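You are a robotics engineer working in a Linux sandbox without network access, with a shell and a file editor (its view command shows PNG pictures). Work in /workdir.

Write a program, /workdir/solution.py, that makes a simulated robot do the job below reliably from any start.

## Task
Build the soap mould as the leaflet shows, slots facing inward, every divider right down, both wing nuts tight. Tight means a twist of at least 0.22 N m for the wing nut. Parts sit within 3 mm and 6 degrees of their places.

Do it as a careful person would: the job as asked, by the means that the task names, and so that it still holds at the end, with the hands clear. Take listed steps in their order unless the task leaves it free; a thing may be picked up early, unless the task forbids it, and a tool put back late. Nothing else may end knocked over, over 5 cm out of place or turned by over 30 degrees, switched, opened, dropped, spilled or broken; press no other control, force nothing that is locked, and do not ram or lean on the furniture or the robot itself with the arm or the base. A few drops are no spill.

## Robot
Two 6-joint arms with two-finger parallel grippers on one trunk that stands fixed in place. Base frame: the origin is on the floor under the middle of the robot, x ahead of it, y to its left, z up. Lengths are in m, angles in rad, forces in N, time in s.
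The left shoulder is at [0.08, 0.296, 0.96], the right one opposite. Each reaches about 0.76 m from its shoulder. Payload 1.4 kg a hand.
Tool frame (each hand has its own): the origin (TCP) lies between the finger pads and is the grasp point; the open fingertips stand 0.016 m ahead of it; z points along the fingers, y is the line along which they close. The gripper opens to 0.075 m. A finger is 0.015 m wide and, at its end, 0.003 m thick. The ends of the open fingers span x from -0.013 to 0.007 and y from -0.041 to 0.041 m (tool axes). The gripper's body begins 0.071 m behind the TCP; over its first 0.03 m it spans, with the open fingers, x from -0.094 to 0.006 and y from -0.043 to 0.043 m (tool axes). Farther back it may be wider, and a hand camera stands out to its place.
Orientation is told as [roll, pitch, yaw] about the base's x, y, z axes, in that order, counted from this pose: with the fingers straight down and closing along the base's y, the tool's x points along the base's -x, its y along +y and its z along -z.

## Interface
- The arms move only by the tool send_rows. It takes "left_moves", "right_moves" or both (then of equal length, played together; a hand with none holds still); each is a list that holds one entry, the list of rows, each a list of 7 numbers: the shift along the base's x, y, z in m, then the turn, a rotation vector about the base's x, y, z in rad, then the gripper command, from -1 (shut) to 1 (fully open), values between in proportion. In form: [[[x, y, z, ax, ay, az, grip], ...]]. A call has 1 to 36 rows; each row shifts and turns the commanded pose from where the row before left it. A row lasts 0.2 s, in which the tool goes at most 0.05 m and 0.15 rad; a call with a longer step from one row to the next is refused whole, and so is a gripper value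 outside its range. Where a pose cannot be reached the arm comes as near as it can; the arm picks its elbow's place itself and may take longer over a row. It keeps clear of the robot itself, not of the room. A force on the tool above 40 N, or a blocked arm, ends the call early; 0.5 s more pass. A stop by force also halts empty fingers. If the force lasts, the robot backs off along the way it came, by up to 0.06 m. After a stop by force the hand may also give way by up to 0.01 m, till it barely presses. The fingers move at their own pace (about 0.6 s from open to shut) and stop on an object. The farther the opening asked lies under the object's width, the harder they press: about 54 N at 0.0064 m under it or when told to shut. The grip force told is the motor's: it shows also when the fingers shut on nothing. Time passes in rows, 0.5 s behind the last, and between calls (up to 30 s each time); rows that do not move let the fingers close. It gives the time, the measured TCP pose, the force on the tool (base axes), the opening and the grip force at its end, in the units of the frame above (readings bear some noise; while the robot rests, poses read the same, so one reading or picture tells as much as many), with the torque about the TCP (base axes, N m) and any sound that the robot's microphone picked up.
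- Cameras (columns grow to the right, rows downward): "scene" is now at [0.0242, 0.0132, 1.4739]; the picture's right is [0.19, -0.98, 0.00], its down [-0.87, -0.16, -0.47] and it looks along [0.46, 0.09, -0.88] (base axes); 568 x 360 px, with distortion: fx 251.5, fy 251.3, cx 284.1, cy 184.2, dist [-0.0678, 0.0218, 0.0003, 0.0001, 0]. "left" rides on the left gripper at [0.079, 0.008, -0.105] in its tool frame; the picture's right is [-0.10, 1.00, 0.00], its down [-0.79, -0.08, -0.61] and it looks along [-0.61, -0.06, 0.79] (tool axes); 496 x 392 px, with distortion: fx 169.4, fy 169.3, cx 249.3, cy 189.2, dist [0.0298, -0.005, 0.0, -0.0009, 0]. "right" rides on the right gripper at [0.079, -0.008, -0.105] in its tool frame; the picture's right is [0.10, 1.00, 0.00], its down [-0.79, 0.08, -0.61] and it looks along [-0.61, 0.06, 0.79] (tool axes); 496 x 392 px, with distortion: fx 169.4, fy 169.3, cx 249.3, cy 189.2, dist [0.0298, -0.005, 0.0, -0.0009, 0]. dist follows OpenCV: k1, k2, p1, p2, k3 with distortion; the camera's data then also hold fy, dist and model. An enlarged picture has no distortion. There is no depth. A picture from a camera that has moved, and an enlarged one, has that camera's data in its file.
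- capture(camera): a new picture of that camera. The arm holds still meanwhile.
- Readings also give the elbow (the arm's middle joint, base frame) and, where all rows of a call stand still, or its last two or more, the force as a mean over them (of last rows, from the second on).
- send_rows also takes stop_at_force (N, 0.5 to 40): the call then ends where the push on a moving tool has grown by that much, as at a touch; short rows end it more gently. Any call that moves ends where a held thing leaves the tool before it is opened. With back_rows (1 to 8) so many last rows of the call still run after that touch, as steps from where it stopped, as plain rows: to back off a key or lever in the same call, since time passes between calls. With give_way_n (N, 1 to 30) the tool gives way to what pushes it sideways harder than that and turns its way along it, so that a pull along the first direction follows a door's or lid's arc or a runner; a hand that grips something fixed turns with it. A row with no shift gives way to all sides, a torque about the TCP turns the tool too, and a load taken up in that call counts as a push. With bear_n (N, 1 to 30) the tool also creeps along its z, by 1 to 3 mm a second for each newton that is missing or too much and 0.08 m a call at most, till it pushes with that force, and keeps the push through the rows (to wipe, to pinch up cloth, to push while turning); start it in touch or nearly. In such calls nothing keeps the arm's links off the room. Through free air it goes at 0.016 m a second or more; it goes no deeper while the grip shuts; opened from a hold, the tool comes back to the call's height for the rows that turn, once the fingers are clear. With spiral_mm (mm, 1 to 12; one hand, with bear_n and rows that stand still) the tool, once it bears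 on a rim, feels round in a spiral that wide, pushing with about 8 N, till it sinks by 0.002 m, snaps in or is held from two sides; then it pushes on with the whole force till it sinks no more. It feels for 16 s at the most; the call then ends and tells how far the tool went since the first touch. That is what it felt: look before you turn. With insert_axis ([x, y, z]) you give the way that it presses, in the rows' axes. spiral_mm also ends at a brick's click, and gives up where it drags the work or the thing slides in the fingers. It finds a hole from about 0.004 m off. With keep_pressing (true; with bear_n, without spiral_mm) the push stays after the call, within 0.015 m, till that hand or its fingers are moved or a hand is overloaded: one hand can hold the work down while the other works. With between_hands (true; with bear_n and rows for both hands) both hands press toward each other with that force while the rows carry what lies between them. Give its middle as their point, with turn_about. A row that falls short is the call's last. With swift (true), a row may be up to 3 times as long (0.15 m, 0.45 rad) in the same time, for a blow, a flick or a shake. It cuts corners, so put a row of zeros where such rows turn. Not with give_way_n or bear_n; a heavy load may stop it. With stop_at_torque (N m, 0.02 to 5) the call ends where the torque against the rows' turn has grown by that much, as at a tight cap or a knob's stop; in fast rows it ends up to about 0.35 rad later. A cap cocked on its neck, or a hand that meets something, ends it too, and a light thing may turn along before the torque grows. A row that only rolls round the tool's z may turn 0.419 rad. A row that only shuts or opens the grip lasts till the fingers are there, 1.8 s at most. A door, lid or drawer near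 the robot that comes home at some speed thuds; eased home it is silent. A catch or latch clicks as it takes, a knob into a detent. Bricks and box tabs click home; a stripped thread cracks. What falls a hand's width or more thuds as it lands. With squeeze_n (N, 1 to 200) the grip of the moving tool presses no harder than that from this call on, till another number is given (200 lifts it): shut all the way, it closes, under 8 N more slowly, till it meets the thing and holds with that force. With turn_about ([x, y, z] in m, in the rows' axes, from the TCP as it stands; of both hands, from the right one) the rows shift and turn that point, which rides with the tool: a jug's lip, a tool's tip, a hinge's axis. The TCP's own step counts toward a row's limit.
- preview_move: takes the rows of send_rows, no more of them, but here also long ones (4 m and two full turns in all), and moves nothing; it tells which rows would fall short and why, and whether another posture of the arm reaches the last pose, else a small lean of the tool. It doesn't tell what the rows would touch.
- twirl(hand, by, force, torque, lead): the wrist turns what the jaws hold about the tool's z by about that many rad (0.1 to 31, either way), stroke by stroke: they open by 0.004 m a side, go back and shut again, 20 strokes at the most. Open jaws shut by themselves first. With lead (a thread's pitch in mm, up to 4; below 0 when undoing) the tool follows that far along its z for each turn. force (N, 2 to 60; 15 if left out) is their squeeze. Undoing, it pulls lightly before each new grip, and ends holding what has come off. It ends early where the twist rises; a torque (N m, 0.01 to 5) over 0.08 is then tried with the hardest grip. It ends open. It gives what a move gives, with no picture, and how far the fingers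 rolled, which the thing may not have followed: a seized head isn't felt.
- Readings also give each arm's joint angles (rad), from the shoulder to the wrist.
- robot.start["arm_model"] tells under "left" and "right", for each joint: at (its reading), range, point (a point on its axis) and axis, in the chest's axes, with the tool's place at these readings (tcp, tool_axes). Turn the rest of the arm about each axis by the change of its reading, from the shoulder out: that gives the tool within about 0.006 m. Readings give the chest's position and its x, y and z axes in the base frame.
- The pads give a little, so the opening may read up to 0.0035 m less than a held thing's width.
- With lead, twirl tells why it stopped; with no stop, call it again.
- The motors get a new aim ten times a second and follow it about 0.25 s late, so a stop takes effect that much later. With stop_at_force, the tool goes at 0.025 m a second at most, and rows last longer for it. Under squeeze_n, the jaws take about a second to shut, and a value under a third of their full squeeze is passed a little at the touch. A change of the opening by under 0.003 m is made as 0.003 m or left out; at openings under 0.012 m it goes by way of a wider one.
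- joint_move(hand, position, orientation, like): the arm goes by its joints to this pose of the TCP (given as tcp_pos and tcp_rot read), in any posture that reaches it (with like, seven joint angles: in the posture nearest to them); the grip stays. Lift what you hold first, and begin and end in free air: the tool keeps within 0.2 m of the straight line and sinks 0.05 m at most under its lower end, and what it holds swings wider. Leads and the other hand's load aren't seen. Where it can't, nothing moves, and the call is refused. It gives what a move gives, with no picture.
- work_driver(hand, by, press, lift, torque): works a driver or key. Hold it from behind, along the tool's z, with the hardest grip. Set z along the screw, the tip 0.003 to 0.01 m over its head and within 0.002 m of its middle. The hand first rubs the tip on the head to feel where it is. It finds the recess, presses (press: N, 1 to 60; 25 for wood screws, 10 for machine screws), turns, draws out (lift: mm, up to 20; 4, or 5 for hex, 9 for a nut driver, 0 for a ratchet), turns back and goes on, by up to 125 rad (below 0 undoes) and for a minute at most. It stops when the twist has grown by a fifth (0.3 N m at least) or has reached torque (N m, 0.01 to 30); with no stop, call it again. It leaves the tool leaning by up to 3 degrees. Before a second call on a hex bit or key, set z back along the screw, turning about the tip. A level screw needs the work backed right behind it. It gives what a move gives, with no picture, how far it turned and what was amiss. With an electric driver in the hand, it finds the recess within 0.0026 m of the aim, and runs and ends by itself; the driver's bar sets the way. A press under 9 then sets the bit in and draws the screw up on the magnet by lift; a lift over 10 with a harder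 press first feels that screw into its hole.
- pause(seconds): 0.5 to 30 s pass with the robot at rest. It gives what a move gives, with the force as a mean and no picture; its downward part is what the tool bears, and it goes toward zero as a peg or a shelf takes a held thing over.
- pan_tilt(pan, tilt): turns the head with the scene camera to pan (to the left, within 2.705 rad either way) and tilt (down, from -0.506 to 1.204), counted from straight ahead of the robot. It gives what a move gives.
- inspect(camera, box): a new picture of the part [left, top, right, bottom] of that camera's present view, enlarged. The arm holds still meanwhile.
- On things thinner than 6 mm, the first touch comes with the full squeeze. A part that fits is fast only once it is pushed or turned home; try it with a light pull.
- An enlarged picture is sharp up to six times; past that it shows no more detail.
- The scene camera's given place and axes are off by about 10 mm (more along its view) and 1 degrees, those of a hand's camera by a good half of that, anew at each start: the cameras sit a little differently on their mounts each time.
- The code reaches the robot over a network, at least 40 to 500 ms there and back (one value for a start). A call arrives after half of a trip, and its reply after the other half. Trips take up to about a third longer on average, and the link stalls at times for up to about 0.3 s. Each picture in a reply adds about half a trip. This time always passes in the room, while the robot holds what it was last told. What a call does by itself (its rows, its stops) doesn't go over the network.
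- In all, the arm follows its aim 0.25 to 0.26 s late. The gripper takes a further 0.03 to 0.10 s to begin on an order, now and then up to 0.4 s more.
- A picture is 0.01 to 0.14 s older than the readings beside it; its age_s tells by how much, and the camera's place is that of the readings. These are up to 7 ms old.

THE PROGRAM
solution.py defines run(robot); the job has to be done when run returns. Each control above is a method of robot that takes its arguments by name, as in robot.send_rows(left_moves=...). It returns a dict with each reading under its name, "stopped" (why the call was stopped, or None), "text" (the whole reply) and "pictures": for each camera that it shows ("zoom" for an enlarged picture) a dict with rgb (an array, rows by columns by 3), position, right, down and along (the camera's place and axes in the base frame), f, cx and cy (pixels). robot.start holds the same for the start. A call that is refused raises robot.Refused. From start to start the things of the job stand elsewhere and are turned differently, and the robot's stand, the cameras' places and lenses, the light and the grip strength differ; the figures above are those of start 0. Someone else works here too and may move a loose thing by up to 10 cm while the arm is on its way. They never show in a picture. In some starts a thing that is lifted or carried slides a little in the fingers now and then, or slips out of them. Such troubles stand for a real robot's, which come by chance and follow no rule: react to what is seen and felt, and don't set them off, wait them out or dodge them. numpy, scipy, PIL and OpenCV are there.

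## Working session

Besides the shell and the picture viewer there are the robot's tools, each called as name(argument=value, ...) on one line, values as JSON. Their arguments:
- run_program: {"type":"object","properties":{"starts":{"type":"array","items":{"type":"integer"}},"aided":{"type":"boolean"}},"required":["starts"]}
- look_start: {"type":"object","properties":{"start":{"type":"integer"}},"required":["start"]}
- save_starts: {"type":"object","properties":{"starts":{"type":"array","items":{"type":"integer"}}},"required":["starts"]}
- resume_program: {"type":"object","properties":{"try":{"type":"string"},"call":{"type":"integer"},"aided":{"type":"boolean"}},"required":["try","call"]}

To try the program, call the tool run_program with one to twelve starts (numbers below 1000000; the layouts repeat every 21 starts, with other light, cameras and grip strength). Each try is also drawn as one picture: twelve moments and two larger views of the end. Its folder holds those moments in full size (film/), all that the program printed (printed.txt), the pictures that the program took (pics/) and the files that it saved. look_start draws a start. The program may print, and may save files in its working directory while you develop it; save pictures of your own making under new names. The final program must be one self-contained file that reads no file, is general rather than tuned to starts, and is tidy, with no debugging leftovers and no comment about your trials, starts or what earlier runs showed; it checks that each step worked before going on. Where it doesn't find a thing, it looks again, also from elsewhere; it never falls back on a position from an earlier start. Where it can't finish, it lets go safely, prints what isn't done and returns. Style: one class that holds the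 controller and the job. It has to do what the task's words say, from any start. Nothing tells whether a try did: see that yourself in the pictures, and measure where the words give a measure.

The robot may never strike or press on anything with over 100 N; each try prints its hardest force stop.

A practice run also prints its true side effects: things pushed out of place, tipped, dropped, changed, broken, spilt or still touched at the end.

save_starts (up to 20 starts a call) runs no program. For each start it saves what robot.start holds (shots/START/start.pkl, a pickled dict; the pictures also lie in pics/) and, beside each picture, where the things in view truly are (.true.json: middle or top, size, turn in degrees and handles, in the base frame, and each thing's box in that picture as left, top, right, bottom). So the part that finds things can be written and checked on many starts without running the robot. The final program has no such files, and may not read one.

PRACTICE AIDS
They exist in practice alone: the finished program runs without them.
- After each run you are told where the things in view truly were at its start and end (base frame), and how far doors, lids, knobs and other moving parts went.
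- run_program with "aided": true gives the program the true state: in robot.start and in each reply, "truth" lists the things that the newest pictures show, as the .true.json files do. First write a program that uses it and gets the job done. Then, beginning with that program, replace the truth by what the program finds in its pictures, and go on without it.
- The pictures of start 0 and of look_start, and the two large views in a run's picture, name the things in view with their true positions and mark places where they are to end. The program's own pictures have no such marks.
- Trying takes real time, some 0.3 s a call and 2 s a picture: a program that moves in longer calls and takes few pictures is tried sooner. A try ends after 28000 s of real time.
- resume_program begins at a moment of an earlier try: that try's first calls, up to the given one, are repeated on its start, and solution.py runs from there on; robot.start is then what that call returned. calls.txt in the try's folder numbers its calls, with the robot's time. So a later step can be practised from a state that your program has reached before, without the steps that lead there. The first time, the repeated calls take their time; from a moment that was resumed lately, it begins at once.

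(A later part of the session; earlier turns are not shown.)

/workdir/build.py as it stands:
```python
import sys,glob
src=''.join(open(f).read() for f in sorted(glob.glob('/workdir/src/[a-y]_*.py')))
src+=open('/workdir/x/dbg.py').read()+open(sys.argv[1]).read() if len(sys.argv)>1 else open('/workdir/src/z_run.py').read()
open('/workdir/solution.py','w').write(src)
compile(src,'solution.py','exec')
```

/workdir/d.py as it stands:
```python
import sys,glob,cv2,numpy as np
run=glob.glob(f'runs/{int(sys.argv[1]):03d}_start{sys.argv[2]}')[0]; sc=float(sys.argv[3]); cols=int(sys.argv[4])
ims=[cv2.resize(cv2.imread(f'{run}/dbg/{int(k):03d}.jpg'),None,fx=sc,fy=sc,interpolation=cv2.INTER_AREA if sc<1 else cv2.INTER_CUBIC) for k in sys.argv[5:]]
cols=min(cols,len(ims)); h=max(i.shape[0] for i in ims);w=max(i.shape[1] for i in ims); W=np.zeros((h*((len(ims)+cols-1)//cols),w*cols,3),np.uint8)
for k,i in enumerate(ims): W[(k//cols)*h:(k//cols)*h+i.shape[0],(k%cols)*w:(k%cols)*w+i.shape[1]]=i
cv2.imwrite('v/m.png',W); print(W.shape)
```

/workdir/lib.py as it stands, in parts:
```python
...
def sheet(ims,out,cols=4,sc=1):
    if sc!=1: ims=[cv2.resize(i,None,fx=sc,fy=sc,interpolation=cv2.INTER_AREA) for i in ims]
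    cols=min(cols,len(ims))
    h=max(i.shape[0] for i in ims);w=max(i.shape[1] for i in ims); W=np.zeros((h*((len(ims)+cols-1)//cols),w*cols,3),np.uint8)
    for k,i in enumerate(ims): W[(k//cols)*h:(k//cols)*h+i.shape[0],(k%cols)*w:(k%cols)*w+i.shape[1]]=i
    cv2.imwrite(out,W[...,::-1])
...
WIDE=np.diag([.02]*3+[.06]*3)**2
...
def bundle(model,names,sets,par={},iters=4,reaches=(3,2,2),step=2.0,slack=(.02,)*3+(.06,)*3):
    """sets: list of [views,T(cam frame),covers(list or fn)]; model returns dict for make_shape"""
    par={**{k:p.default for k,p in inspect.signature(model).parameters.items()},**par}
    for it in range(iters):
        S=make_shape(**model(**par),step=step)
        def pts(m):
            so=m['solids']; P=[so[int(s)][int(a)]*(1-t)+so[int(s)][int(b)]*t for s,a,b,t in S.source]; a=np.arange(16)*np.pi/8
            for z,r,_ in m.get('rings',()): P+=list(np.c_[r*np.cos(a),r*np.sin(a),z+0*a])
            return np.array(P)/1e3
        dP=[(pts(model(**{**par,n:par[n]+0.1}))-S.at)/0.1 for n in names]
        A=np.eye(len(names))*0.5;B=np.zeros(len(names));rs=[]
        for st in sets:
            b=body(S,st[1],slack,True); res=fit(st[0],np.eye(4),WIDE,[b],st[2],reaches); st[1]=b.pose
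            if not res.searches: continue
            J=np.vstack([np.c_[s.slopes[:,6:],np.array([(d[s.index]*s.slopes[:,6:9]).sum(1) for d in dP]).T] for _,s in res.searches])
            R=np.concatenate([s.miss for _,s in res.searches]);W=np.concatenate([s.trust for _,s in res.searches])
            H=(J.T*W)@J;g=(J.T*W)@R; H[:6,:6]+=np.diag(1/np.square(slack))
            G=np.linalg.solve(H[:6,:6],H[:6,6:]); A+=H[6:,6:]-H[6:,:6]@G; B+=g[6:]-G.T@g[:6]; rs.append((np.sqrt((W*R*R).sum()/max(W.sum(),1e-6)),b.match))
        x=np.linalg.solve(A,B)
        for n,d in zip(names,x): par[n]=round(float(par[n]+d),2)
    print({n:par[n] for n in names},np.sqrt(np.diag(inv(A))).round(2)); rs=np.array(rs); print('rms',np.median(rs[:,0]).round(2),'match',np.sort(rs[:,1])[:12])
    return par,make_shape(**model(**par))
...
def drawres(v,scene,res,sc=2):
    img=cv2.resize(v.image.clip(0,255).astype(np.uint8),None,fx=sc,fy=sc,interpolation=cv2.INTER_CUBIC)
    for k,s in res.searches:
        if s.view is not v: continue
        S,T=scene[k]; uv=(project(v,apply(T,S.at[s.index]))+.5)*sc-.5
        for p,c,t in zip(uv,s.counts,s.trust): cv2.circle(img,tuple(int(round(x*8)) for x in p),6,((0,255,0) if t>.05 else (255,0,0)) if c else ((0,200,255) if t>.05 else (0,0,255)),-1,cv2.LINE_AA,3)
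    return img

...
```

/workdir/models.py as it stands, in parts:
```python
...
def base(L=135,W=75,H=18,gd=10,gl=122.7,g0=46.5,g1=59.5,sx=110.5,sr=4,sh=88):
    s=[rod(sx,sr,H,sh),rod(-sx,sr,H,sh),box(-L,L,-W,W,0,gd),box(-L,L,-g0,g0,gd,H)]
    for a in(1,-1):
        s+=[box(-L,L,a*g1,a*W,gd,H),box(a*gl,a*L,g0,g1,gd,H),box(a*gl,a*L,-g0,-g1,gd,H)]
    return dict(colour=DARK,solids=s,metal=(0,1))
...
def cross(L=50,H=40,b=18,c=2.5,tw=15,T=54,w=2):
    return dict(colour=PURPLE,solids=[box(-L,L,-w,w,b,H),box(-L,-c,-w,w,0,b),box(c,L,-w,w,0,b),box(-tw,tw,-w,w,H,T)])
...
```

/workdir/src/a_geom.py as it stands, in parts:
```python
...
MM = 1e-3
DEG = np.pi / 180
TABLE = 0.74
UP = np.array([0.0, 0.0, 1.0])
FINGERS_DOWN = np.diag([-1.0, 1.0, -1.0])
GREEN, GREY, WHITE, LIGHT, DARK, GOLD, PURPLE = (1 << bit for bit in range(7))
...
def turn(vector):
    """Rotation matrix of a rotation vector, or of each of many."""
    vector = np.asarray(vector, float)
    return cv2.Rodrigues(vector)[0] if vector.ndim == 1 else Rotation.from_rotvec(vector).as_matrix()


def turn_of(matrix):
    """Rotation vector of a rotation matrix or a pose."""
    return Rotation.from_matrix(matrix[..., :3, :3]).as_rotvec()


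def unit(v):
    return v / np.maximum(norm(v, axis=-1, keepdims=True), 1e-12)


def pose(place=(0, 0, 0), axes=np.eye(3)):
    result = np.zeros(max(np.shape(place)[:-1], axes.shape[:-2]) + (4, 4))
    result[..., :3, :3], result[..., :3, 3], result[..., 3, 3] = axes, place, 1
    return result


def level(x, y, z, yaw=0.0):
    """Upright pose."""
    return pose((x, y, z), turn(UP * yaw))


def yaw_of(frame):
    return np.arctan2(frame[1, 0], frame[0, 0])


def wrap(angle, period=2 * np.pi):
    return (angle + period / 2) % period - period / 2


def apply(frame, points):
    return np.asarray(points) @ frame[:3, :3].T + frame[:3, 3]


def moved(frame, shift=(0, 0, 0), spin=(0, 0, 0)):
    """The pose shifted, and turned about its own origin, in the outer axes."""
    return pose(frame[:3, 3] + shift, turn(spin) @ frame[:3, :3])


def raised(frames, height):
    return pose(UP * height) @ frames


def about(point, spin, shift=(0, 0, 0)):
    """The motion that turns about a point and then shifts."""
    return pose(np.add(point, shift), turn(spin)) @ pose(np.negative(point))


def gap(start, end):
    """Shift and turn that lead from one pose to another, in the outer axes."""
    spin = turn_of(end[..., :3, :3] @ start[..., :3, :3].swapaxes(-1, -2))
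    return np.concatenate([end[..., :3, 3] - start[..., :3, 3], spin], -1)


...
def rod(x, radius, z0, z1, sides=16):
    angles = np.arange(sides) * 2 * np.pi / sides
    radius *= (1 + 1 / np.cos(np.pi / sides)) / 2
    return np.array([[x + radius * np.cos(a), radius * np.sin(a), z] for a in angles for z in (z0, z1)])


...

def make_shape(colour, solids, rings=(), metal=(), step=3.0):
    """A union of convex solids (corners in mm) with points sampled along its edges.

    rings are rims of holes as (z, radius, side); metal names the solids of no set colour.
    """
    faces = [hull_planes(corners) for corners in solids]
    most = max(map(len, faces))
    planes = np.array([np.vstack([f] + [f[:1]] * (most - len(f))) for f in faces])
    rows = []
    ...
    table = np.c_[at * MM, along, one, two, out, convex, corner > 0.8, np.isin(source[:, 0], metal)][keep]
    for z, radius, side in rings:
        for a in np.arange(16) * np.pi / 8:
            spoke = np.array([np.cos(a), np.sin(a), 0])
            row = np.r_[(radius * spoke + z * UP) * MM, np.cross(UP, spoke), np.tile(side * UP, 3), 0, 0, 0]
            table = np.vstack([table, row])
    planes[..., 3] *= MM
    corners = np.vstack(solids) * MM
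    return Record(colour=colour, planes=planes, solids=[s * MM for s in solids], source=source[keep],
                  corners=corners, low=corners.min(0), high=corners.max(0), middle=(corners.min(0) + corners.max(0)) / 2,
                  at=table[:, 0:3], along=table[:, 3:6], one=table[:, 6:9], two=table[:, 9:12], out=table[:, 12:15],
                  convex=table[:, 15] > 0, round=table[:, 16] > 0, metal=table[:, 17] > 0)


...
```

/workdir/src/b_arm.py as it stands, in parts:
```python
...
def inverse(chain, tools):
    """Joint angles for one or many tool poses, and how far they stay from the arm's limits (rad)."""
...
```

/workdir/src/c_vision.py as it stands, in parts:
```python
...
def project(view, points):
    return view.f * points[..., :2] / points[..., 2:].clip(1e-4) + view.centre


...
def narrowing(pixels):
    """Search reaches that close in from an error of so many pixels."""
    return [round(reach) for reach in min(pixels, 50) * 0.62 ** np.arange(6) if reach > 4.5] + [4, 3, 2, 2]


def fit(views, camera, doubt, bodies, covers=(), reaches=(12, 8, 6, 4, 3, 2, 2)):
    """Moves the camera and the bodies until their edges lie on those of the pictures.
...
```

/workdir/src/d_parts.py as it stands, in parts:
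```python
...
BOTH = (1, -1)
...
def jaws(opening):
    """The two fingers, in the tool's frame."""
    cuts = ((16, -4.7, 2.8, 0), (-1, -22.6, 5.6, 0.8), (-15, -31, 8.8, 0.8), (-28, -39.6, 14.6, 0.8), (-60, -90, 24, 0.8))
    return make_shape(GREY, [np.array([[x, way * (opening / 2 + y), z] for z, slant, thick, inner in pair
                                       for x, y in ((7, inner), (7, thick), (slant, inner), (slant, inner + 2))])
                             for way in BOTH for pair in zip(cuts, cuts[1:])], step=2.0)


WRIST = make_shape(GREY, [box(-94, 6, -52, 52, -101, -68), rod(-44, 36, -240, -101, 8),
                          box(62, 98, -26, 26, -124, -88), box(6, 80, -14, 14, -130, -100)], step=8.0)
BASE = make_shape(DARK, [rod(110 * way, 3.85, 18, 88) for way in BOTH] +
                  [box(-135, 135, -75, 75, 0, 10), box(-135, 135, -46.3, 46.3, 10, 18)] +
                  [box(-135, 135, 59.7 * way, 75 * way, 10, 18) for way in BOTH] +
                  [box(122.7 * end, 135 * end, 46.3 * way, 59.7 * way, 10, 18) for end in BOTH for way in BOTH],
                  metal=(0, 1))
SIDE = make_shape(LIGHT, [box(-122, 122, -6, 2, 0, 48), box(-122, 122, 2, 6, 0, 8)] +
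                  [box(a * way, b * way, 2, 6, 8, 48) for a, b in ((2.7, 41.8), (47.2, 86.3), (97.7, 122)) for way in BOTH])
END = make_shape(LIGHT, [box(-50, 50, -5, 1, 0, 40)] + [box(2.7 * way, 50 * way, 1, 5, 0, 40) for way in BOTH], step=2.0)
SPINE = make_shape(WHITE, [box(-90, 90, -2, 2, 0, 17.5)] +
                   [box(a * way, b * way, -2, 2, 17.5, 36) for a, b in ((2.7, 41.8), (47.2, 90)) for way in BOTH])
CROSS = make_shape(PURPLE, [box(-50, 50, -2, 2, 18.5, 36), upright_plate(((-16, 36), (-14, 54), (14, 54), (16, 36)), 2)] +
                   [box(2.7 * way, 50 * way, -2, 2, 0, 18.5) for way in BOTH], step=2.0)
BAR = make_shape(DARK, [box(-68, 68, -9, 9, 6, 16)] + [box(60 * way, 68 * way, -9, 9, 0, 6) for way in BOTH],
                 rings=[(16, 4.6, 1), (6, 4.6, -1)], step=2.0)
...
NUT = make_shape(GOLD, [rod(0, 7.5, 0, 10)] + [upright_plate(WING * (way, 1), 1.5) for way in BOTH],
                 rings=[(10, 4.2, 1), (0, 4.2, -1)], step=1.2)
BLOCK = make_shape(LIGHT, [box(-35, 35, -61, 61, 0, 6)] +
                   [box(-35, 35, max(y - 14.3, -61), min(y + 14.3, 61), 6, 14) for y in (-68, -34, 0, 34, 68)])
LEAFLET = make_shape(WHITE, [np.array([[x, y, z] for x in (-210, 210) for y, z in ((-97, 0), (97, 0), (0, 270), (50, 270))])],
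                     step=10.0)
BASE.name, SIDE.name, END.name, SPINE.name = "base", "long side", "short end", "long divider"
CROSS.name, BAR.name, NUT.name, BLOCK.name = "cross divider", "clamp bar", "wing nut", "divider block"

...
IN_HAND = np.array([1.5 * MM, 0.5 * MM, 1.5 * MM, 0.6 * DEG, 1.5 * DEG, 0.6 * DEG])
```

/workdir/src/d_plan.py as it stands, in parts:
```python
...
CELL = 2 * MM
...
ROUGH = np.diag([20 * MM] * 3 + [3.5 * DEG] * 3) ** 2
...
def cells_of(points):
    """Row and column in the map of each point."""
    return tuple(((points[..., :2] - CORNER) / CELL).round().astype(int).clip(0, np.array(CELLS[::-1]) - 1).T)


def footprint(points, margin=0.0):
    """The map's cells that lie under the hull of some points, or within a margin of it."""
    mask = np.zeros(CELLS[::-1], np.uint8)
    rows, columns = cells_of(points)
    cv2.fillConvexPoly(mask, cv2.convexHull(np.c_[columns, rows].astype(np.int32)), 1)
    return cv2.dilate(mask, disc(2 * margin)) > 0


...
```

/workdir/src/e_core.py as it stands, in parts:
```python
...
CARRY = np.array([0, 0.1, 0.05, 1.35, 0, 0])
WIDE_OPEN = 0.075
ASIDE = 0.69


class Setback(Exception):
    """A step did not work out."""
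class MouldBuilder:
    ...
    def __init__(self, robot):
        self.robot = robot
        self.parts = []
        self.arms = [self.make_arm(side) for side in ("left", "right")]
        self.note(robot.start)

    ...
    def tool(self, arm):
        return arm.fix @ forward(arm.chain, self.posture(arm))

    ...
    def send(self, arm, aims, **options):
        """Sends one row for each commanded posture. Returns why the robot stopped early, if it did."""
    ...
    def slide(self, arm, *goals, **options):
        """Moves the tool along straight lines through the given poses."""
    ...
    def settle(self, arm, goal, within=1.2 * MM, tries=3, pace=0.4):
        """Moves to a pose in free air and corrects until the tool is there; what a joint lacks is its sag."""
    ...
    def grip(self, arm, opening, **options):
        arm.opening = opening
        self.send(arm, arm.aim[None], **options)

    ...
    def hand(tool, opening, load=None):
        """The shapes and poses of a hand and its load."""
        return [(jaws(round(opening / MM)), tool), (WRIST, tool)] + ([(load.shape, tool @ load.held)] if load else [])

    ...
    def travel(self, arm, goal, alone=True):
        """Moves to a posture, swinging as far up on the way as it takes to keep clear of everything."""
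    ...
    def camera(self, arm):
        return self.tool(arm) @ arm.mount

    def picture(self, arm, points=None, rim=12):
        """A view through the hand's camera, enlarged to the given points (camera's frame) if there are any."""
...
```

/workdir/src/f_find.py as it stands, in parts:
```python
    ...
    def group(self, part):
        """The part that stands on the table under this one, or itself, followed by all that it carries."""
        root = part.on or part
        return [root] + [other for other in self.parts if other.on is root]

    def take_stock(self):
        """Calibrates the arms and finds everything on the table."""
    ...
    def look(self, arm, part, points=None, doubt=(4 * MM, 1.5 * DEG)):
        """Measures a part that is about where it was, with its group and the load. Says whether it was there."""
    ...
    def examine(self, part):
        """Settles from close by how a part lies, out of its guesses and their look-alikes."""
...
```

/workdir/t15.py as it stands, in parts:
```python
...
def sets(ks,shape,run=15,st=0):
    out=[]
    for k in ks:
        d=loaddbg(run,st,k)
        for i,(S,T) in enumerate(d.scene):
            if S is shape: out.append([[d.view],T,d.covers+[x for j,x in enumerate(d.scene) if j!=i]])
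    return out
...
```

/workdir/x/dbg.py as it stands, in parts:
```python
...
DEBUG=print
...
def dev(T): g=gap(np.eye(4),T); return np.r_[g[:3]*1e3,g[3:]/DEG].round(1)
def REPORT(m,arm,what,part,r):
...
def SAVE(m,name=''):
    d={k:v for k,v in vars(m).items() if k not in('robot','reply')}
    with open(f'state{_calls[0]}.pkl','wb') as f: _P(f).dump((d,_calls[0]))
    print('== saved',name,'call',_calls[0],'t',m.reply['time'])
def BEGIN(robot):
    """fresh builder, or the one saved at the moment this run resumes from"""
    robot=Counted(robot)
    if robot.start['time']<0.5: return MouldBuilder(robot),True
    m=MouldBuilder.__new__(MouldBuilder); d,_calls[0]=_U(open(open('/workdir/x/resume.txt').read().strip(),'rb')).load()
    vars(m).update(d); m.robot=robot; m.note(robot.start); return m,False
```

```bash
cd /workdir && cat >> src/d_parts.py <<'E'


def pinches(width, places, tilts, facing=np.eye(3), pad=(1, 16), spare=24):
    """Grasps across a width, with the pad's point (tool x, z) at each of the places (x, y, z, cost) on a part.

    A positive tilt leans the hand toward its camera. spare is how much wider the jaws open beforehand.
    """
    return [Record(tool=pose(np.multiply(place, MM), facing @ turn(UP * flip) @ turn([0, -tilt * DEG, 0]) @ FINGERS_DOWN)
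                   @ pose((-pad[0] * MM, 0, -pad[1] * MM)),
                   width=width * MM, opening=(width + spare) * MM, cost=cost + (tilt / 30) ** 2 / 2)
            for *place, cost in places for flip in (0, np.pi) for tilt in tilts]


def both_ways(z, costs):
    return [(x, 0, z, cost) for offset, cost in costs.items() for x in {offset, -offset}]


TILTS = (-30, -20, -10, 0, 10, 20, 30, 38, 45)
SIDE.grasps = pinches(12, both_ways(30, {0: 0, 25: 0.2, 65: 1.2}), TILTS)
END.grasps = pinches(10, both_ways(25, {0: 0, 20: 0.1, 28: 0.2, 38: 0.8}), TILTS)
SPINE.grasps = pinches(4, both_ways(21, {22: 0, 65: 0.8}), TILTS, spare=20)
CROSS.grasps = pinches(4, both_ways(40, {0: 0}), TILTS, spare=20)
BAR.grasps = pinches(18, both_ways(10, {0: 0, 22: 0.1, 45: 0.8}), TILTS)
NUT.grasps = pinches(37, [(0, 0, 15.5, 0)], range(-130, 131, 5), turn(UP * np.pi / 2), pad=(2, 12.5), spare=18)
for grasp in NUT.grasps:
    grasp.cost = 0
BASE.grasps = [grasp for yaw in range(0, 180, 15)
               for grasp in pinches(8, both_ways(40, {110: 0}), TILTS[2:], turn(UP * yaw * DEG), pad=(0, 5), spare=30)]

SIDE.seats = [level(0, -0.053, 0.01), level(0, 0.053, 0.01, np.pi)]
END.seats = [level(0.092 * way, 0, 0.018, way * np.pi / 2) for way in BOTH]
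SPINE.seats = [level(0, 0, 0.018)]
CROSS.seats = [level(x, 0, 0.018, np.pi / 2) for x in (0.0445, 0, -0.0445)]
BAR.seats = [level(0.11 * way, 0, 0.052, np.pi / 2) for way in BOTH]
NUT.seats = [level(0.11 * way, 0, 0.068) for way in BOTH]
SIDE.drop, END.drop, SPINE.drop, CROSS.drop, BAR.drop, NUT.drop = 0.008, 0.04, 0.04, 0.04, 0.03, 0.02
E
cat > src/g_plan.py <<'E'

    # -------------------------------------------------------------- planning

    def effort(self, arm, tools):
        """How awkward it is to come down on each tool pose; infinite out of reach."""
        room = np.minimum(inverse(arm.chain, tools)[1], inverse(arm.chain, raised(tools, 0.06))[1])
        return np.where(room > 0.04, 0.15 / room.clip(0.04, 0.5), np.inf)

    def cheapest(self, arm, tools, extra, openings, things):
        """In each column of a table of tool poses the best one that is in reach and free: its cost and its row."""
        table = self.effort(arm, tools) + extra
        costs, rows = np.full(len(openings), np.inf), np.zeros(len(openings), int)
        for column, opening in enumerate(openings):
            for row in np.argsort(table[:, column])[:4]:
                if table[row, column] < costs[column] and table[row, column] < costs.min() + 6:
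                    room = self.room(self.hand(tools[row, column], opening), things, 0.012)
                    cost = table[row, column] + 1 - room / 0.012
                    if room > 1.2 * MM and cost < costs[column]:
                        costs[column], rows[column] = cost, row
        return costs, rows

    def spots(self, part, rests):
        """Free places on the table for a part in the given rests, and a cost for each."""
        blocked = ~self.ground | self.reserved
        for shape, frame in self.things(part):
            blocked |= footprint(apply(frame, shape.corners))
        space = cv2.distanceTransform((~blocked).astype(np.uint8), cv2.DIST_L2, 5) * CELL
        x, y, yaw = (a.ravel() for a in np.meshgrid(np.arange(0.24, 0.57, 0.03), np.arange(-0.54, 0.55, 0.03),
                                                    np.arange(12) * 30 * DEG))
        places = pose(np.c_[x, y, 0 * x + TABLE], turn(np.outer(yaw, UP)))
        length = part.shape.high[0]
        gaps = np.min([space[cells_of(places[:, :3, 3] + along * places[:, :3, 0])]
                       for along in np.linspace(-length, length, 11)], 0) - np.ptp(apply(rests[0], part.shape.corners)[:, 1]) / 2
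        costs = 2 * norm(places[:, :2, 3] - part.pose[:2, 3], axis=1) + 30 * (0.05 - gaps).clip(0) + 3 * np.abs(x - 0.38)
        free = gaps > 0.02
        return np.concatenate([places[free] @ rest for rest in rests]), np.tile(costs[free], len(rests))

    def plan(self, part, goals, extra=0.0):
        """Chooses the arm and the grasp that take a part to one of the goals, or else to a handier place."""
        grasps = part.shape.grasps
        tools, costs = np.array([grasp.tool for grasp in grasps]), np.array([grasp.cost for grasp in grasps])
        wide, narrow = [grasp.opening for grasp in grasps], [grasp.width + RELEASE for grasp in grasps]
        things = self.things(part)
        slops = [(yaw, roll) for yaw, roll in SLOPS if not part.on or abs(yaw) <= 20 and abs(roll) <= 8]
        tips = apply(part.pose, (tools @ (0, 0, 0.01, 1))[:, :3])
        spins = [turn_of(turn(UP * yaw * DEG) @ turn(part.pose[:3, 0] * roll * DEG)) for yaw, roll in slops]
        approaches = np.array([[about(tip, spin) for tip in tips] for spin in spins]) @ part.pose @ tools
        penalty = np.array([[(abs(yaw) / 15 + abs(roll) / 8) + 2 * bool(yaw or roll)] for yaw, roll in slops])
        picks = [self.cheapest(arm, approaches, costs + penalty, wide, things) for arm in self.arms]

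        def best(frames, puts):
            totals = np.array([pick[0] + put[0] for pick, put in zip(picks, puts)])
            side, column = np.unravel_index(totals.argmin(), totals.shape)
            row = picks[side][1][column]
            return Record(cost=totals.min(), arm=self.arms[side], grasp=grasps[column], index=puts[side][1][column],
                          goal=frames[puts[side][1][column]], slop=slops[row],
                          approach=inv(part.pose) @ approaches[row, column], direct=frames is goals)

        puts = [self.cheapest(arm, goals[:, None] @ tools, costs + np.reshape(extra, (-1, 1)), narrow, things)
                for arm in self.arms]
        plans = [best(goals, puts)]
        if plans[0].cost > 4 + np.min(extra) or any(plans[0].slop):
            upright = part.pose[2, 2] > 0.7 or part.shape is not NUT
            frames, detours = self.spots(part, [np.eye(4)] if upright else NUT.rests[:1])
            table = frames[:, None] @ tools
            onward = np.min([(self.effort(arm, table) + put[0]).min(1) for arm, put in zip(self.arms, puts)], 0)
            plans.append(best(frames, [self.cheapest(arm, table, (detours + onward + 2)[:, None], narrow, things)
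                                       for arm in self.arms]))
        plan = min(plans, key=lambda entry: entry.cost)
        DEBUG('plan', part.shape.name, [round(p.cost, 1) for p in plans], plan.arm.side, 'slop', plan.slop, 'tip', plan.grasp.tool[:3, 3] * 1e3,
              'tilt', [round(np.arcsin(-(T @ plan.grasp.tool)[2, 0]) / DEG) for T in (part.pose, plan.goal)], 'to', plan.goal[:3, 3] * 1e3, round(yaw_of(plan.goal) / DEG))
        if plan.cost == np.inf:
            raise Setback(f"the {part.shape.name} is out of reach")
        return plan
E
cat > src/h_hand.py <<'E'

    # -------------------------------------------------------------- handling

    def approach(self, arm, part, tool, opening):
        """Brings the open jaws round a part, to a tool pose in its frame, looking twice on the way down."""
        arm.opening = opening
        self.travel(arm, inverse(arm.chain, raised(part.pose @ tool, 0.055))[0])
        tip = apply(part.pose @ tool, (0, 0, 0.016))
        over = apply(part.pose, part.shape.corners)[:, 2].max() - tip[2] + 0.008
        for doubt in ((6 * MM, 2 * DEG), (2 * MM, 1 * DEG)):
            if not self.look(arm, part, doubt=doubt):
                raise Setback(f"the {part.shape.name} is no longer in its place")
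            if doubt[0] > 2 * MM:
                self.settle(arm, raised(part.pose @ tool, over), within=2 * MM)
        self.settle(arm, part.pose @ tool, within=1.5 * MM, tries=2)
        miss = gap(self.tool(arm), part.pose @ tool)
        DEBUG('  approach miss', dev(inv(part.pose @ tool) @ self.tool(arm)), arm.force)
        if norm(miss[:3]) > 5 * MM:
            raise Setback(f"the jaws did not get round the {part.shape.name}")

    def pick(self, plan, part):
        arm, grasp = plan.arm, plan.grasp
        self.approach(arm, part, plan.approach, WIDE_OPEN if max(map(abs, plan.slop)) > 20 else grasp.opening)
        self.grip(arm, 0)
        DEBUG('  width', arm.width, grasp.width)
        if abs(arm.width - grasp.width + 1 * MM) > 2.8 * MM:
            raise Setback(f"the jaws did not shut on the {part.shape.name}")
        miss = gap(np.eye(4), inv(self.tool(arm)) @ part.pose @ plan.approach) * (1, 0, 1, 0, 1, 0)
        part.held, part.on, arm.load = pose(miss[:3], turn(miss[3:])) @ inv(grasp.tool), None, part
        arm.grasped = arm.width
        self.slide(arm, raised(self.tool(arm), 0.02), raised(self.tool(arm), 0.06), pace=0.35)
        self.check_load(arm)

    def check_load(self, arm):
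        """Makes sure that the load is still in the jaws, and measures how it sits there."""
        part = arm.load
        if arm.width > arm.grasped - 2 * MM:
            body = Record(shape=part.shape, pose=inv(arm.mount) @ part.held, held=True, slack=3 * IN_HAND)
            view = self.picture(arm, apply(body.pose, part.shape.at))
            covers = [(jaws(round(arm.width / MM)), inv(arm.mount))]
            result = fit([view], np.eye(4), ROUGH, [body], covers, narrowing(0.04 * view.f))
            result.view, result.covers, result.bodies, result.shift, result.fix = view, covers, [body], np.eye(4), np.eye(4); REPORT(self, arm, 'load', part, result)
            if body.match > 0.6:
                part.held = arm.mount @ body.pose
            return
        raise Setback(f"the {part.shape.name} slipped out of the jaws")

    def let_go(self, arm, lift=0.055):
        """Takes the strain off the arm, opens the jaws a little and draws them up."""
        self.send(arm, [arm.angles + arm.sag])
        here, part = self.tool(arm), arm.load
        self.grip(arm, min(arm.width + RELEASE, WIDE_OPEN))
        if part:
            part.pose, part.held, arm.load = here @ part.held, None, None
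        self.slide(arm, raised(here, 0.02), pace=0.25, shiver=0.7)
        self.slide(arm, raised(here, lift), pace=0.6)

    def put_down(self, arm, frame):
        """Sets the load on the table."""
        part = arm.load
        self.travel(arm, inverse(arm.chain, raised(frame @ inv(part.held), 0.05))[0])
        self.check_load(arm)
        self.settle(arm, raised(frame @ inv(part.held), 0.008), within=2 * MM)
        self.slide(arm, raised(frame @ inv(part.held), -0.007), pace=0.15, shiver=0.7)
        DEBUG('  put', dev(inv(frame) @ self.tool(arm) @ part.held), arm.force)
        self.let_go(arm)
        rest = max(part.shape.rests, key=lambda entry: entry[2, :3] @ part.pose[2, :3])
        place = part.pose @ inv(rest)
        part.pose = level(*place[:2, 3], TABLE, yaw_of(place)) @ rest
        if not self.look(arm, part):
            raise Setback(f"the {part.shape.name} did not stay as it was set down")

    def fetch(self, part, goals, extra=0.0):
        """Gets a part into a hand that can take it to one of the goals. Returns the plan for that."""
        for _ in range(4):
            if self.group(part)[0].guesses:
                self.examine(self.group(part)[0])
            plan = self.plan(part, goals, extra)
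            self.pick(plan, part)
            if plan.direct:
                return plan
            self.put_down(plan.arm, plan.goal)
        raise Setback(f"no grasp takes the {part.shape.name} to its place")

    def set_aside(self, part):
        """Moves a part to a free place; a nut is stood up on the way."""
        leans = [turn([angle * DEG, 0, 0]) for angle in ((-20, -10, 10, 20) if part.shape is NUT else (0,))]
        rests = [pose(-UP * (part.shape.corners @ lean[2]).min(), lean) for lean in leans]
        plan = self.fetch(part, *self.spots(part, rests))
        self.put_down(plan.arm, plan.goal)

    # -------------------------------------------------------------- the base

    def choose_way(self):
        """Poses that lead the base, clear of the dividers' block, to where both arms can work all over it."""
        start, rack = self.base.pose, self.group(self.block)
        blocked = np.any([footprint(apply(part.pose, part.shape.corners)) for part in rack], 0)
        space = cv2.distanceTransform((~blocked).astype(np.uint8), cv2.DIST_L2, 5) * CELL
        yaw = yaw_of(start) + wrap(np.pi / 2 - yaw_of(start), np.pi)
        rim, ways = BASE.at[BASE.at[:, 2] < 1 * MM], []
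        for x, y in product(np.arange(0.35, 0.5, 0.01), np.arange(-0.06, 0.13, 0.02)):
            end = np.array([x, y, yaw])
            if not self.top[cells_of(apply(level(x, y, TABLE, yaw), 1.08 * rim))].all():
                continue
            first = np.r_[start[:2, 3], yaw_of(start)]
            for bend, via in enumerate(((first + end) / 2, (x, first[1], yaw), (first[0], y, yaw))):
                way = [level(a, b, TABLE, c) for a, b, c in np.r_[np.linspace(first, via, 12), np.linspace(via, end, 12)]]
                gaps = np.array([space[cells_of(apply(frame, rim))].min() for frame in way])
                tight = (min(0.04, gaps[0]) - gaps.min()).clip(0) + (0.04 - gaps[-1]).clip(0)
                ways.append((2 * x + abs(y) + 0.02 * bool(bend) + 8 * tight, way))
        if not ways:
            raise Setback("there is no room to work on the base")
        return min(ways, key=lambda entry: entry[0])[1]

    def drag(self, stud, shift):
        """Pulls the base along the table by one of its studs."""
        grasps = [grasp for grasp in BASE.grasps if grasp.tool[0, 3] * stud[0] > 0]
        tools = self.base.pose @ np.array([grasp.tool for grasp in grasps])
        options = []
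        for arm, share in product(self.arms, (1, 0.6)):
            extra = self.effort(arm, pose(share * shift) @ tools) + [grasp.cost for grasp in grasps] + 8 * (1 - share)
            costs = self.cheapest(arm, tools[None], extra, [grasps[0].opening] * len(grasps), self.things())[0]
            options.append((costs.min(), arm, grasps[costs.argmin()], share))
        cost, arm, grasp, share = min(options, key=lambda entry: entry[0])
        if cost == np.inf:
            raise Setback("the base is out of reach")
        self.approach(arm, self.base, grasp.tool, grasp.opening)
        self.grip(arm, 0)
        if arm.width < 4 * MM:
            raise Setback("the jaws did not shut on the stud")
        start, before = self.tool(arm), self.base.pose
        self.slide(arm, moved(start, share * shift + 0.01 * unit(shift)), pace=0.25)
        done = (self.tool(arm) - start)[:3, 3] * (1, 1, 0)
        DEBUG('  dragged', arm.side, shift * 1e3, done * 1e3, arm.force)
        self.let_go(arm, 0.075)
        lever = 1.8 * before[:3, :3] @ stud
        spin = np.arctan2(np.cross(lever, done)[2], lever @ (lever + done))
        self.base.pose = about(apply(before, stud), UP * spin, done) @ before
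        if not self.look(arm, self.base, doubt=(15 * MM, 6 * DEG)):
            raise Setback("the base is not where it was pulled to")
        DEBUG('  spin', spin / DEG, wrap(yaw_of(self.base.pose) - yaw_of(before)) / DEG)

    def bring_base(self):
        """Clears the way and draws the base within good reach."""
        way = self.choose_way()
        self.reserved = np.any([footprint(apply(frame, BASE.corners), 0.025) for frame in way], 0)
        for part in self.parts:
            if part.shape in LOOSE and not part.on and (self.reserved & footprint(apply(part.pose, part.shape.corners))).any():
                self.set_aside(part)
        studs = np.array([seat[:3, 3] for seat in NUT.seats])
        track = np.array([apply(frame, studs) for frame in way])
        for _ in range(30):
            shifts = track - apply(self.base.pose, studs)
            lengths = norm(shifts, axis=2).max(1)
            DEBUG('base', self.base.pose[:2, 3] * 1e3, yaw_of(self.base.pose) / DEG, 'left', lengths[-1])
            if lengths[-1] < 0.015:
                self.reserved = footprint(apply(self.base.pose, BASE.corners), 0.025)
                return
            ahead = shifts[np.flatnonzero(lengths <= max(0.075, lengths.min() + 0.02))[-1]]
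            pull = norm(ahead, axis=1) + 0.3 * (ahead * unit(studs * (1, 0, 0) @ self.base.pose[:3, :3].T)).sum(1)
            self.drag(studs[pull.argmax()], ahead[pull.argmax()])
        raise Setback("the base would not come nearer")

    # -------------------------------------------------------------- fitting the parts

    def insert(self, arm, seat):
        """Lowers the load into its seat, a pose in the base's frame, and lets go once it is right down."""
        part, drop = arm.load, arm.load.shape.drop

        def over(height):
            return raised(self.base.pose @ seat, height) @ inv(part.held)

        def height():
            frame = inv(self.base.pose @ seat) @ self.tool(arm) @ part.held
            DEBUG('  at', dev(frame), arm.force)
            return apply(frame, part.shape.corners)[part.shape.corners[:, 2] < 1 * MM, 2].max()

        def sight(doubt):
            points = np.vstack([apply(self.base.pose @ seat, part.shape.at), apply(self.tool(arm) @ part.held, part.shape.at)])
            if not self.look(arm, self.base, points, doubt):
                raise Setback("the base is no longer in its place")

        self.travel(arm, inverse(arm.chain, over(max(drop + 0.025, 0.05)))[0])
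        self.check_load(arm)
        sight((6 * MM, 2 * DEG))
        for _ in range(6):
            self.settle(arm, over(drop + 0.005))
            sight((2 * MM, 0.7 * DEG))
            height()
            self.settle(arm, over(drop + 0.002), within=0.9 * MM)
            height()
            self.slide(arm, over(drop - 0.007), pace=0.06, shiver=1)
            if height() < drop - 0.003:
                self.slide(arm, over(-0.005), pace=0.15, shiver=1)
                if height() < 1.5 * MM:
                    break
        else:
            raise Setback(f"the {part.shape.name} would not go in")
        self.let_go(arm)
        part.pose, part.on = self.base.pose @ seat, self.base
        sight_points = apply(part.pose, part.shape.at)
        self.look(arm, part, sight_points)
        DEBUG('  seated', dev(inv(self.base.pose @ seat) @ part.pose))

    def fit_in(self, shape):
        """Puts a part of this shape into one of the free seats."""
        placed = [inv(self.base.pose) @ part.pose for part in self.group(self.base) if part.shape is shape]
        seats = [seat for seat in shape.seats if all(norm((seat - frame)[:3, 3]) > 0.02 for frame in placed)]
        if shape not in (SIDE, END):
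            seats += [seat @ level(0, 0, 0, np.pi) for seat in seats]
        part = min((part for part in self.parts if part.shape is shape and part.on is not self.base),
                   key=lambda part: part.pose[0, 3])
        plan = self.fetch(part, self.base.pose @ np.array(seats))
        self.insert(plan.arm, seats[plan.index])
E
python3 - <<'E'
s=open('/workdir/src/e_core.py').read()
s=s.replace("WIDE_OPEN = 0.075\n","WIDE_OPEN = 0.075\nRELEASE = 0.01\nSLOPS = list(product((0, -10, 10, -20, 20, -35, 35, -50, 50), (0, -7, 7, -15, 15, -25, 25, -35, 35)))\n")
s=s.replace("        self.parts = []\n","        self.parts = []\n        self.reserved = False\n")
open('/workdir/src/e_core.py','w').write(s)
s=open('/workdir/src/a_geom.py').read()
s=s.replace("def make_shape(colour, solids","def make_shape(name, colour, solids").replace("return Record(colour=colour,","return Record(name=name, colour=colour,")
open('/workdir/src/a_geom.py','w').write(s)
s=open('/workdir/src/d_parts.py').read()
for k,n in dict(WRIST='wrist',BASE='base',SIDE='long side',END='short end',SPINE='long divider',CROSS='cross divider',BAR='clamp bar',NUT='wing nut',BLOCK='divider block',LEAFLET='leaflet').items():
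    s=s.replace(f"{k} = make_shape(",f'{k} = make_shape("{n}", ')
s=s.replace("return make_shape(GREY",'return make_shape("jaws", GREY')
s='\n'.join(l for l in s.split('\n') if '.name, ' not in l)
s=s.replace("RACK = ","LOOSE = (SIDE, END, SPINE, CROSS, BAR, NUT)\nRACK = ")
open('/workdir/src/d_parts.py','w').write(s)
s=open('/workdir/lib.py').read().replace("make_shape(**model","make_shape('x',**model"); open('/workdir/lib.py','w').write(s)
E
cat > x/e5.py <<'E'
def run(robot):
    m,fresh=BEGIN(robot)
    if not hasattr(m,'reserved'): m.reserved=False
    if fresh: m.take_stock(); SAVE(m)
    m.bring_base(); SAVE(m)
    for S in (SIDE,SIDE,END,END,SPINE,CROSS,CROSS,CROSS,BAR,BAR):
        m.fit_in(S); SAVE(m,S.name)
E
echo /workdir/runs/015_start0/state68.pkl > x/resume.txt; python3 build.py x/e5.py
```

```text
(no output)
```

resume_program(try="015_start0", call=68)

```text
start 0: the program crashed; ended at 259 s after 100 calls; force stops 0; side effects: none; picture: runs/016_start0/film.png
truly, at the start (base frame, m): mould base middle [0.509, 0.13, 0.784], turned -90.0 degrees; long mould side middle [0.327, 0.382, 0.764], turned 92.0 degrees; short mould end middle [0.462, 0.316, 0.76], turned -31.0 degrees; clamp bar middle [0.351, 0.126, 0.748], turned 139.0 degrees; long mould side middle [0.65, 0.533, 0.764], turned 178.0 degrees; short mould end middle [0.625, 0.277, 0.76], turned -76.0 degrees; clamp bar middle [0.539, 0.411, 0.748], turned 6.0 degrees; long divider middle [0.584, -0.161, 0.764], turned -58.0 degrees; cross divider middle [0.498, -0.215, 0.773], turned -58.0 degrees; cross divider middle [0.526, -0.197, 0.773], turned -58.0 degrees; cross divider middle [0.555, -0.179, 0.773], turned -58.0 degrees; wing nut middle [0.384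, 0.007, 0.747], turned 160.0 degrees; wing nut middle [0.429, -0.157, 0.747], turned -32.0 degrees; divider block middle [0.541, -0.188, 0.747], turned -58.0 degrees
truly, at the end (base frame, m): mould base middle [0.509, 0.13, 0.784], turned -90.0 degrees; long mould side middle [0.39, 0.456, 0.764], turned 61.0 degrees; short mould end middle [0.417, 0.391, 0.76], turned 61.0 degrees; clamp bar middle [0.357, 0.541, 0.748], turned 151.0 degrees; long mould side middle [0.65, 0.533, 0.764], turned 178.0 degrees; short mould end middle [0.625, 0.277, 0.76], turned -76.0 degrees; clamp bar middle [0.539, 0.411, 0.748], turned 6.0 degrees; long divider middle [0.584, -0.161, 0.764], turned -58.0 degrees; cross divider middle [0.498, -0.215, 0.773], turned -58.0 degrees; cross divider middle [0.526, -0.197, 0.773], turned -58.0 degrees; cross divider middle [0.555, -0.179, 0.773], turned -58.0 degrees; wing nut middle [0.399, -0.238, 0.75], turned 2.0 degrees; wing nut middle [0.427, -0.127, 0.747], turned -61.0 degrees; divider block middle [0.541, -0.188, 0.747], turned -58.0 degrees; leaflet middle [0.794, 0.028, 0.873], turned -100.0 degrees
 0.] held [-0.1  0.2  0.2 -0.1  0.   0.1]
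  put [ 0.9 -1.  -4.4 -0.1 -0.1  0.3] [2.4 0.3 1.8]
#22 look l END z3.0 0.90/116 shift [-0.9  0.1  0.1] fix [ 2.3 -0.1 -0.1]
  scores [ 60.08  -6.58  -6.77 -21.19 -24.47 -24.47 -24.8  -26.64]
#23 examine l NUT z4.5 0.86/134 shift [-3.3 -1.3  2.6] fix [ 2.5  0.  -0.1]
  scores [ 53.49 -10.75 -37.13 -43.47]
#24 examine l NUT z6.0 0.77/129 shift [ 0.2 -0.2  0.3] fix [ 0.6  0.  -0.1]
plan wing nut [np.float64(2.4)] left slop (0, 0) tip [ 0.   11.06 21.65] tilt [-20, 50] to [ 390.   -240.    742.59] 0
#25 look l NUT z6.0 0.64/97 shift [ 1.2  0.4 -0.3] fix [-0.1  0.  -0. ]
#26 look l NUT z5.9 0.61/96 shift [-0.7 -0.7 -0.1] fix [ 0.4  0.  -0. ]
  approach miss [-0.   1.   0.5 -0.1 -0.  -0.1] [-1.1  0.3  0.3]
  width 0.0365 0.037
#27 load l NUT z6.0 0.75/90 shift [0. 0. 0.] fix [0. 0. 0.] held [ 0.1  1.9  0.   1.4  1.1 -1. ]
#28 load l NUT z5.9 0.45/72 shift [0. 0. 0.] fix [0. 0. 0.] held [ 0.3  0.6 -0.1 -0.  -0.4 -0.4]
  put [ 1.9 -3.9  5.4 -1.2 -0.7  0.1] [0.7 0.6 2.5]
#29 look l NUT z5.9 0.73/108 shift [ 1.2 -0.2  1.3] fix [-4.7  0.2 -0.1]
  scores [ 58.82  57.77 -15.15 -15.15 -16.43 -21.21 -21.21 -24.57]
#30 examine r NUT z5.2 0.77/134 shift [ -1.9   2.3 -22.8] fix [ 1.6  0.  -0.2]
  scores [ 54.55  53.57 -36.58 -36.7 ]
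#31 examine r NUT z6.0 0.78/123 shift [0.1 0.2 0.1] fix [ 0.1 -0.  -0. ]
plan wing nut [np.float64(1.9)] right slop (0, 0) tip [ 0.   10.25 22.92] tilt [45, -25] to [ 390.   -330.    742.59] 180
#32 look r NUT z5.9 0.89/124 shift [ 2.4 -2.6  0.1] fix [ 1.2 -0.   0. ]
#33 look r NUT z6.0 0.76/138 shift [-2.2 -1.9 -0.5] fix [ 2.  -0.   0.1]
  approach miss [-0.1  1.1  0.1  0.  -0.2 -0.1] [ 1.2 -0.6  0.1]
  width 0.0 0.037
Traceback (most recent call last):
  File "solution.py", line 1412, in run
    m.bring_base(); SAVE(m)
    ~~~~~~~~~~~~^^
  File "solution.py", line 1297, in bring_base
    self.set_aside(part)
    ~~~~~~~~~~~~~~^^^^^^
  File "solution.py", line 1237, in set_aside
    plan = self.fetch(part, *self.spots(part, rests))
  File "solution.py", line 1227, in fetch
    self.pick(plan, part)
    ~~~~~~~~~^^^^^^^^^^^^
  File "solution.py", line 1175, in pick
    raise Setback(f"the jaws did not shut on the {part.shape.name}")
<run_path>.Setback: the jaws did not shut on the wing nut
```

```bash
cd /workdir && wc -l src/*.py | tail -12; head -48 runs/016_start0/printed.txt | cut -c1-170; python3 d.py 16 0 0.75 4 25 26 27 28 29 31 32 33
```

```text
  178 src/a_geom.py
   67 src/b_arm.py
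  178 src/c_vision.py
   95 src/d_parts.py
  176 src/d_plan.py
  259 src/e_core.py
  121 src/f_find.py
   74 src/g_plan.py
  214 src/h_hand.py
 1362 total
  scores [283.78 160.16  11.07  -2.98 -48.15 -57.22]
#1 examine l SIDE z2.0 1.00/474 shift [ 0.8 -5.5 -0.5] fix [ 4.  -0.4 -0.3]
  scores [288.81 288.73 162.41 162.28]
#2 examine l SIDE z2.2 1.00/473 shift [ 0.1 -0.1  0. ] fix [ 0.2 -0.2 -0.1]
plan long side [np.float64(0.8)] left slop (0, 0) tip [ 1.  0. 46.] tilt [0, 0] to [390. 450. 740.] 60
#3 look l SIDE z1.5 1.00/216 shift [-0.4 -2.7  0.2] fix [-1.8  0.1  0.1]
#4 look l SIDE z1.5 1.00/208 shift [ 0.1 -4.  -0.4] fix [-1.7  0.2  0.2]
  approach miss [-0.3 -0.1 -0.7  0.1  0.1  0. ] [ 0.3 -0.3 -0.3]
  width 0.0112 0.012
#5 load l SIDE z1.4 0.93/98 shift [0. 0. 0.] fix [0. 0. 0.] held [-1.   0.1 -0.  -1.   0.1 -0.2]
#6 load l SIDE z1.4 1.00/110 shift [0. 0. 0.] fix [0. 0. 0.] held [-0.3 -0.1 -0.1 -0.   0.2 -0.1]
  put [ 0.4 -0.7  3.2 -0.3  0.2  0. ] [0.3 1.  3.1]
#7 look l SIDE z1.6 1.00/222 shift [ 2.   2.6 -0. ] fix [-2.3 -0.1 -0.1]
  scores [89.73 16.18 -9.88]
#8 examine l BAR z2.9 0.56/180 shift [-1.2 -0.2  0.2] fix [2.8 0.1 0. ]
  scores [118.86  82.74   3.68]
#9 examine l BAR z2.6 0.93/204 shift [-0.6  0.6  0.3] fix [ 2.9  0.2 -0. ]
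  scores [131.47  38.31]
#10 examine l BAR z3.1 0.88/213 shift [-0.   0.1  0. ] fix [0.1 0.1 0. ]
plan clamp bar [np.float64(2.0)] left slop (0, 0) tip [-1.  0. 26.] tilt [0, 0] to [360. 540. 740.] -120
#11 look l BAR z2.4 0.86/151 shift [-1.2 -1.3 -0. ] fix [ 0.4  0.  -0. ]
#12 look l BAR z2.2 0.99/174 shift [ 0.6  0.2 -0.1] fix [ 3.   0.2 -0.2]
  approach miss [ 0.3 -0.2 -0.7  0.1 -0.2  0. ] [0.7 0.5 0.2]
  width 0.0169 0.018000000000000002
#13 load l BAR z2.1 0.60/94 shift [0. 0. 0.] fix [0. 0. 0.] held [ 0.8 -0.1  0.1 -0.2  0.2 -0.1]
#14 load l BAR z2.1 0.99/134 shift [0. 0. 0.] fix [0. 0. 0.] held [ 0.4  0.  -0.5 -0.   0.  -0.2]
  put [-3.1  0.5 -2.6  0.2  0.8  0.1] [-0.9 -0.3  2.3]
#15 look l BAR z2.4 0.90/173 shift [-1.1  0.2  0. ] fix [ 0.2  0.1 -0. ]
  scores [137.38 117.29  -7.21  -7.21 -23.06 -23.06]
#16 examine l END z2.7 0.99/228 shift [1.1 4.  2.5] fix [ 3.9 -0.7  0.2]
  scores [142.41 142.37 121.8  121.79]
#17 examine l END z3.3 0.99/226 shift [ 0.1  0.  -0. ] fix [ 0.1 -0.2  0.1]
plan short end [np.float64(1.1)] left slop (0, 0) tip [ 1.  0. 41.] tilt [0, 0] to [420. 390. 740.] 60
#18 look l END z2.9 0.91/203 shift [-3.2 -0.5 -0.2] fix [ 4.1 -0.5  0.1]
#19 look l END z2.8 0.93/206 shift [0.7 0.3 0.2] fix [ 0.6 -0.2  0.1]
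  approach miss [-0.8  0.2 -1.5 -0.2 -0.1 -0.1] [0.8 0.4 0.3]
  width 0.0091 0.01
#20 load l END z2.5 0.89/76 shift [0. 0. 0.] fix [0. 0. 0.] held [ 0.3 -0.5 -0.2 -0.6 -0.  -0.3]
#21 load l END z2.5 0.89/72 shift [0. 0. 0.] fix [0. 0. 0.] held [-0.1  0.2  0.2 -0.1  0.   0.1]
  put [ 0.9 -1.  -4.4 -0.1 -0.1  0.3] [2.4 0.3 1.8]
#22 look l END z3.0 0.90/116 shift [-0.9  0.1  0.1] fix [ 2.3 -0.1 -0.1]
  scores [ 60.08  -6.58  -6.77 -21.19 -24.47 -24.47 -24.8  -26.64]
#23 examine l NUT z4.5 0.86/134 shift [-3.3 -1.3  2.6] fix [ 2.5  0.  -0.1]
  scores [ 53.49 -10.75 -37.13 -43.47]
#24 examine l NUT z6.0 0.77/129 shift [ 0.2 -0.2  0.3] fix [ 0.6  0.  -0.1]
plan wing nut [np.float64(2.4)] left slop (0, 0) tip [ 0.   11.06 21.65] tilt [-20, 50] to [ 390.   -240.    742.59] 0
#25 look l NUT z6.0 0.64/97 shift [ 1.2  0.4 -0.3] fix [-0.1  0.  -0. ]
#26 look l NUT z5.9 0.61/96 shift [-0.7 -0.7 -0.1] fix [ 0.4  0.  -0. ]
(582, 1488, 3)
```

View /workdir/v/m.png

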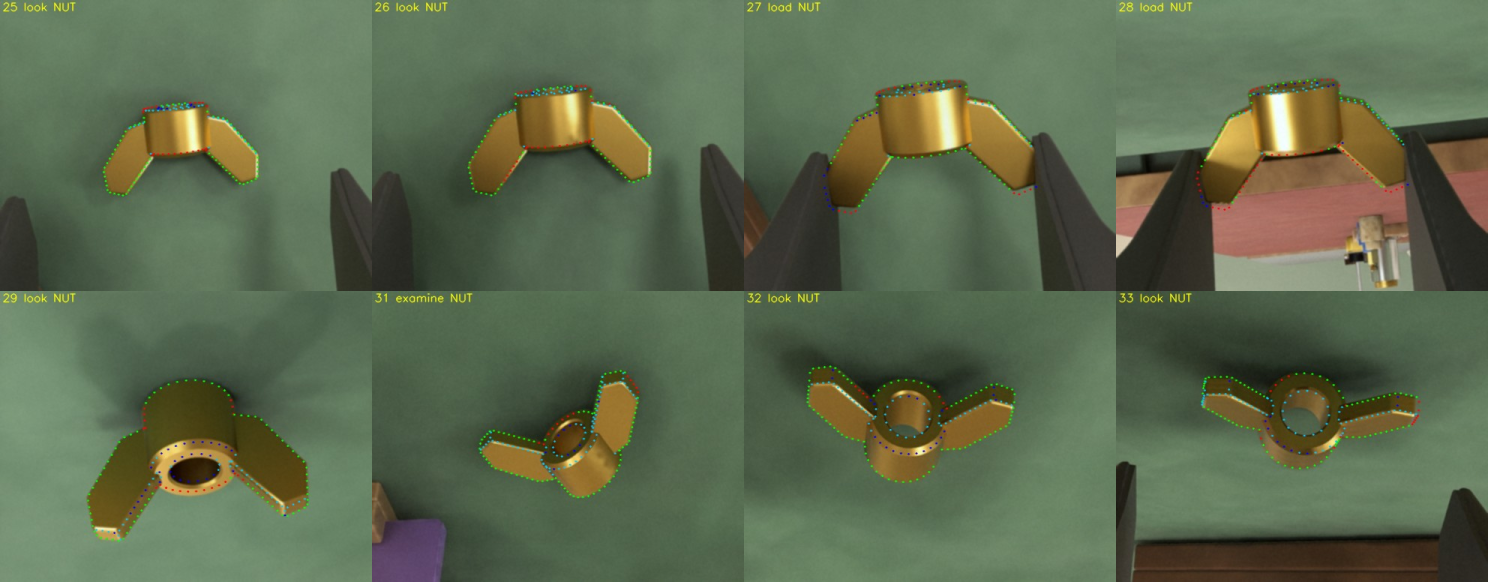

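```bash
cd /workdir && export OMP_NUM_THREADS=1 OPENBLAS_NUM_THREADS=1 && cat >> models.py <<'E'
def nut2(r=7.5,h=10,r1=6.6,c1=0.9,hr=3.8,t=1.5,z0=2.5,x1=11.7,z1=4,x2=18.6,z2=13,x3=18.2,z3=18.5,x4=14.2,z4=19.8,z5=9.6):
    w=[(6,z0),(x1,z1),(x2,z2),(x3,z3),(x4,z4),(6,z5)]
    return dict(colour=GOLD,solids=[np.vstack([rod(0,r,0,h-c1),rod(0,r1,h,h)[::2]])]+[np.array([[a*x,y,z] for x,z in w for y in(-t,t)]) for a in(1,-1)],rings=[(h,hr,1),(0,hr,-1)])
E
python3 - <<'E'
from t15 import *
s=sets(range(30,38),NUT)+sets([23,24,25,26,29,30,31,32,33],NUT,16)
p,S=bundle(M.nut2,['h','r1','c1','hr','t','z0','x1','z1','x2','z2','x3','z3','x4','z4','z5'],s,step=1,reaches=(6,4,3,2),iters=6)
ims=[]
for k in (1,2,3,5,10,12,14,16):
    v=s[k][0][0]; b=body(S,s[k][1],(.02,)*3+(.06,)*3,True); res=fit([v],np.eye(4),WIDE,[b],s[k][2],(3,2))
    c=project(v,apply(b.pose,S.middle)).astype(int)*2; im=np.pad(drawres(v,[(S,b.pose)],res,2),((300,300),(300,300),(0,0))); ims.append(im[c[1]+300-190:c[1]+300+190,c[0]+300-230:c[0]+300+230])
sheet(ims,'v/m.png',4,0.8)
E
```

```text
{'h': 9.79, 'r1': 6.49, 'c1': 0.86, 'hr': 4.14, 't': 1.5, 'z0': 2.06, 'x1': 11.26, 'z1': 3.57, 'x2': 17.93, 'z2': 11.98, 'x3': 17.41, 'z3': 17.57, 'x4': 13.39, 'z4': 18.52, 'z5': 10.19} [0.03 0.02 0.02 0.02 0.01 0.05 0.05 0.04 0.03 0.04 0.03 0.04 0.03 0.04 0.03]
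rms 0.68 match [0.76 0.78 0.79 0.79 0.8  0.8  0.8  0.8  0.81 0.81 0.83 0.83]
```

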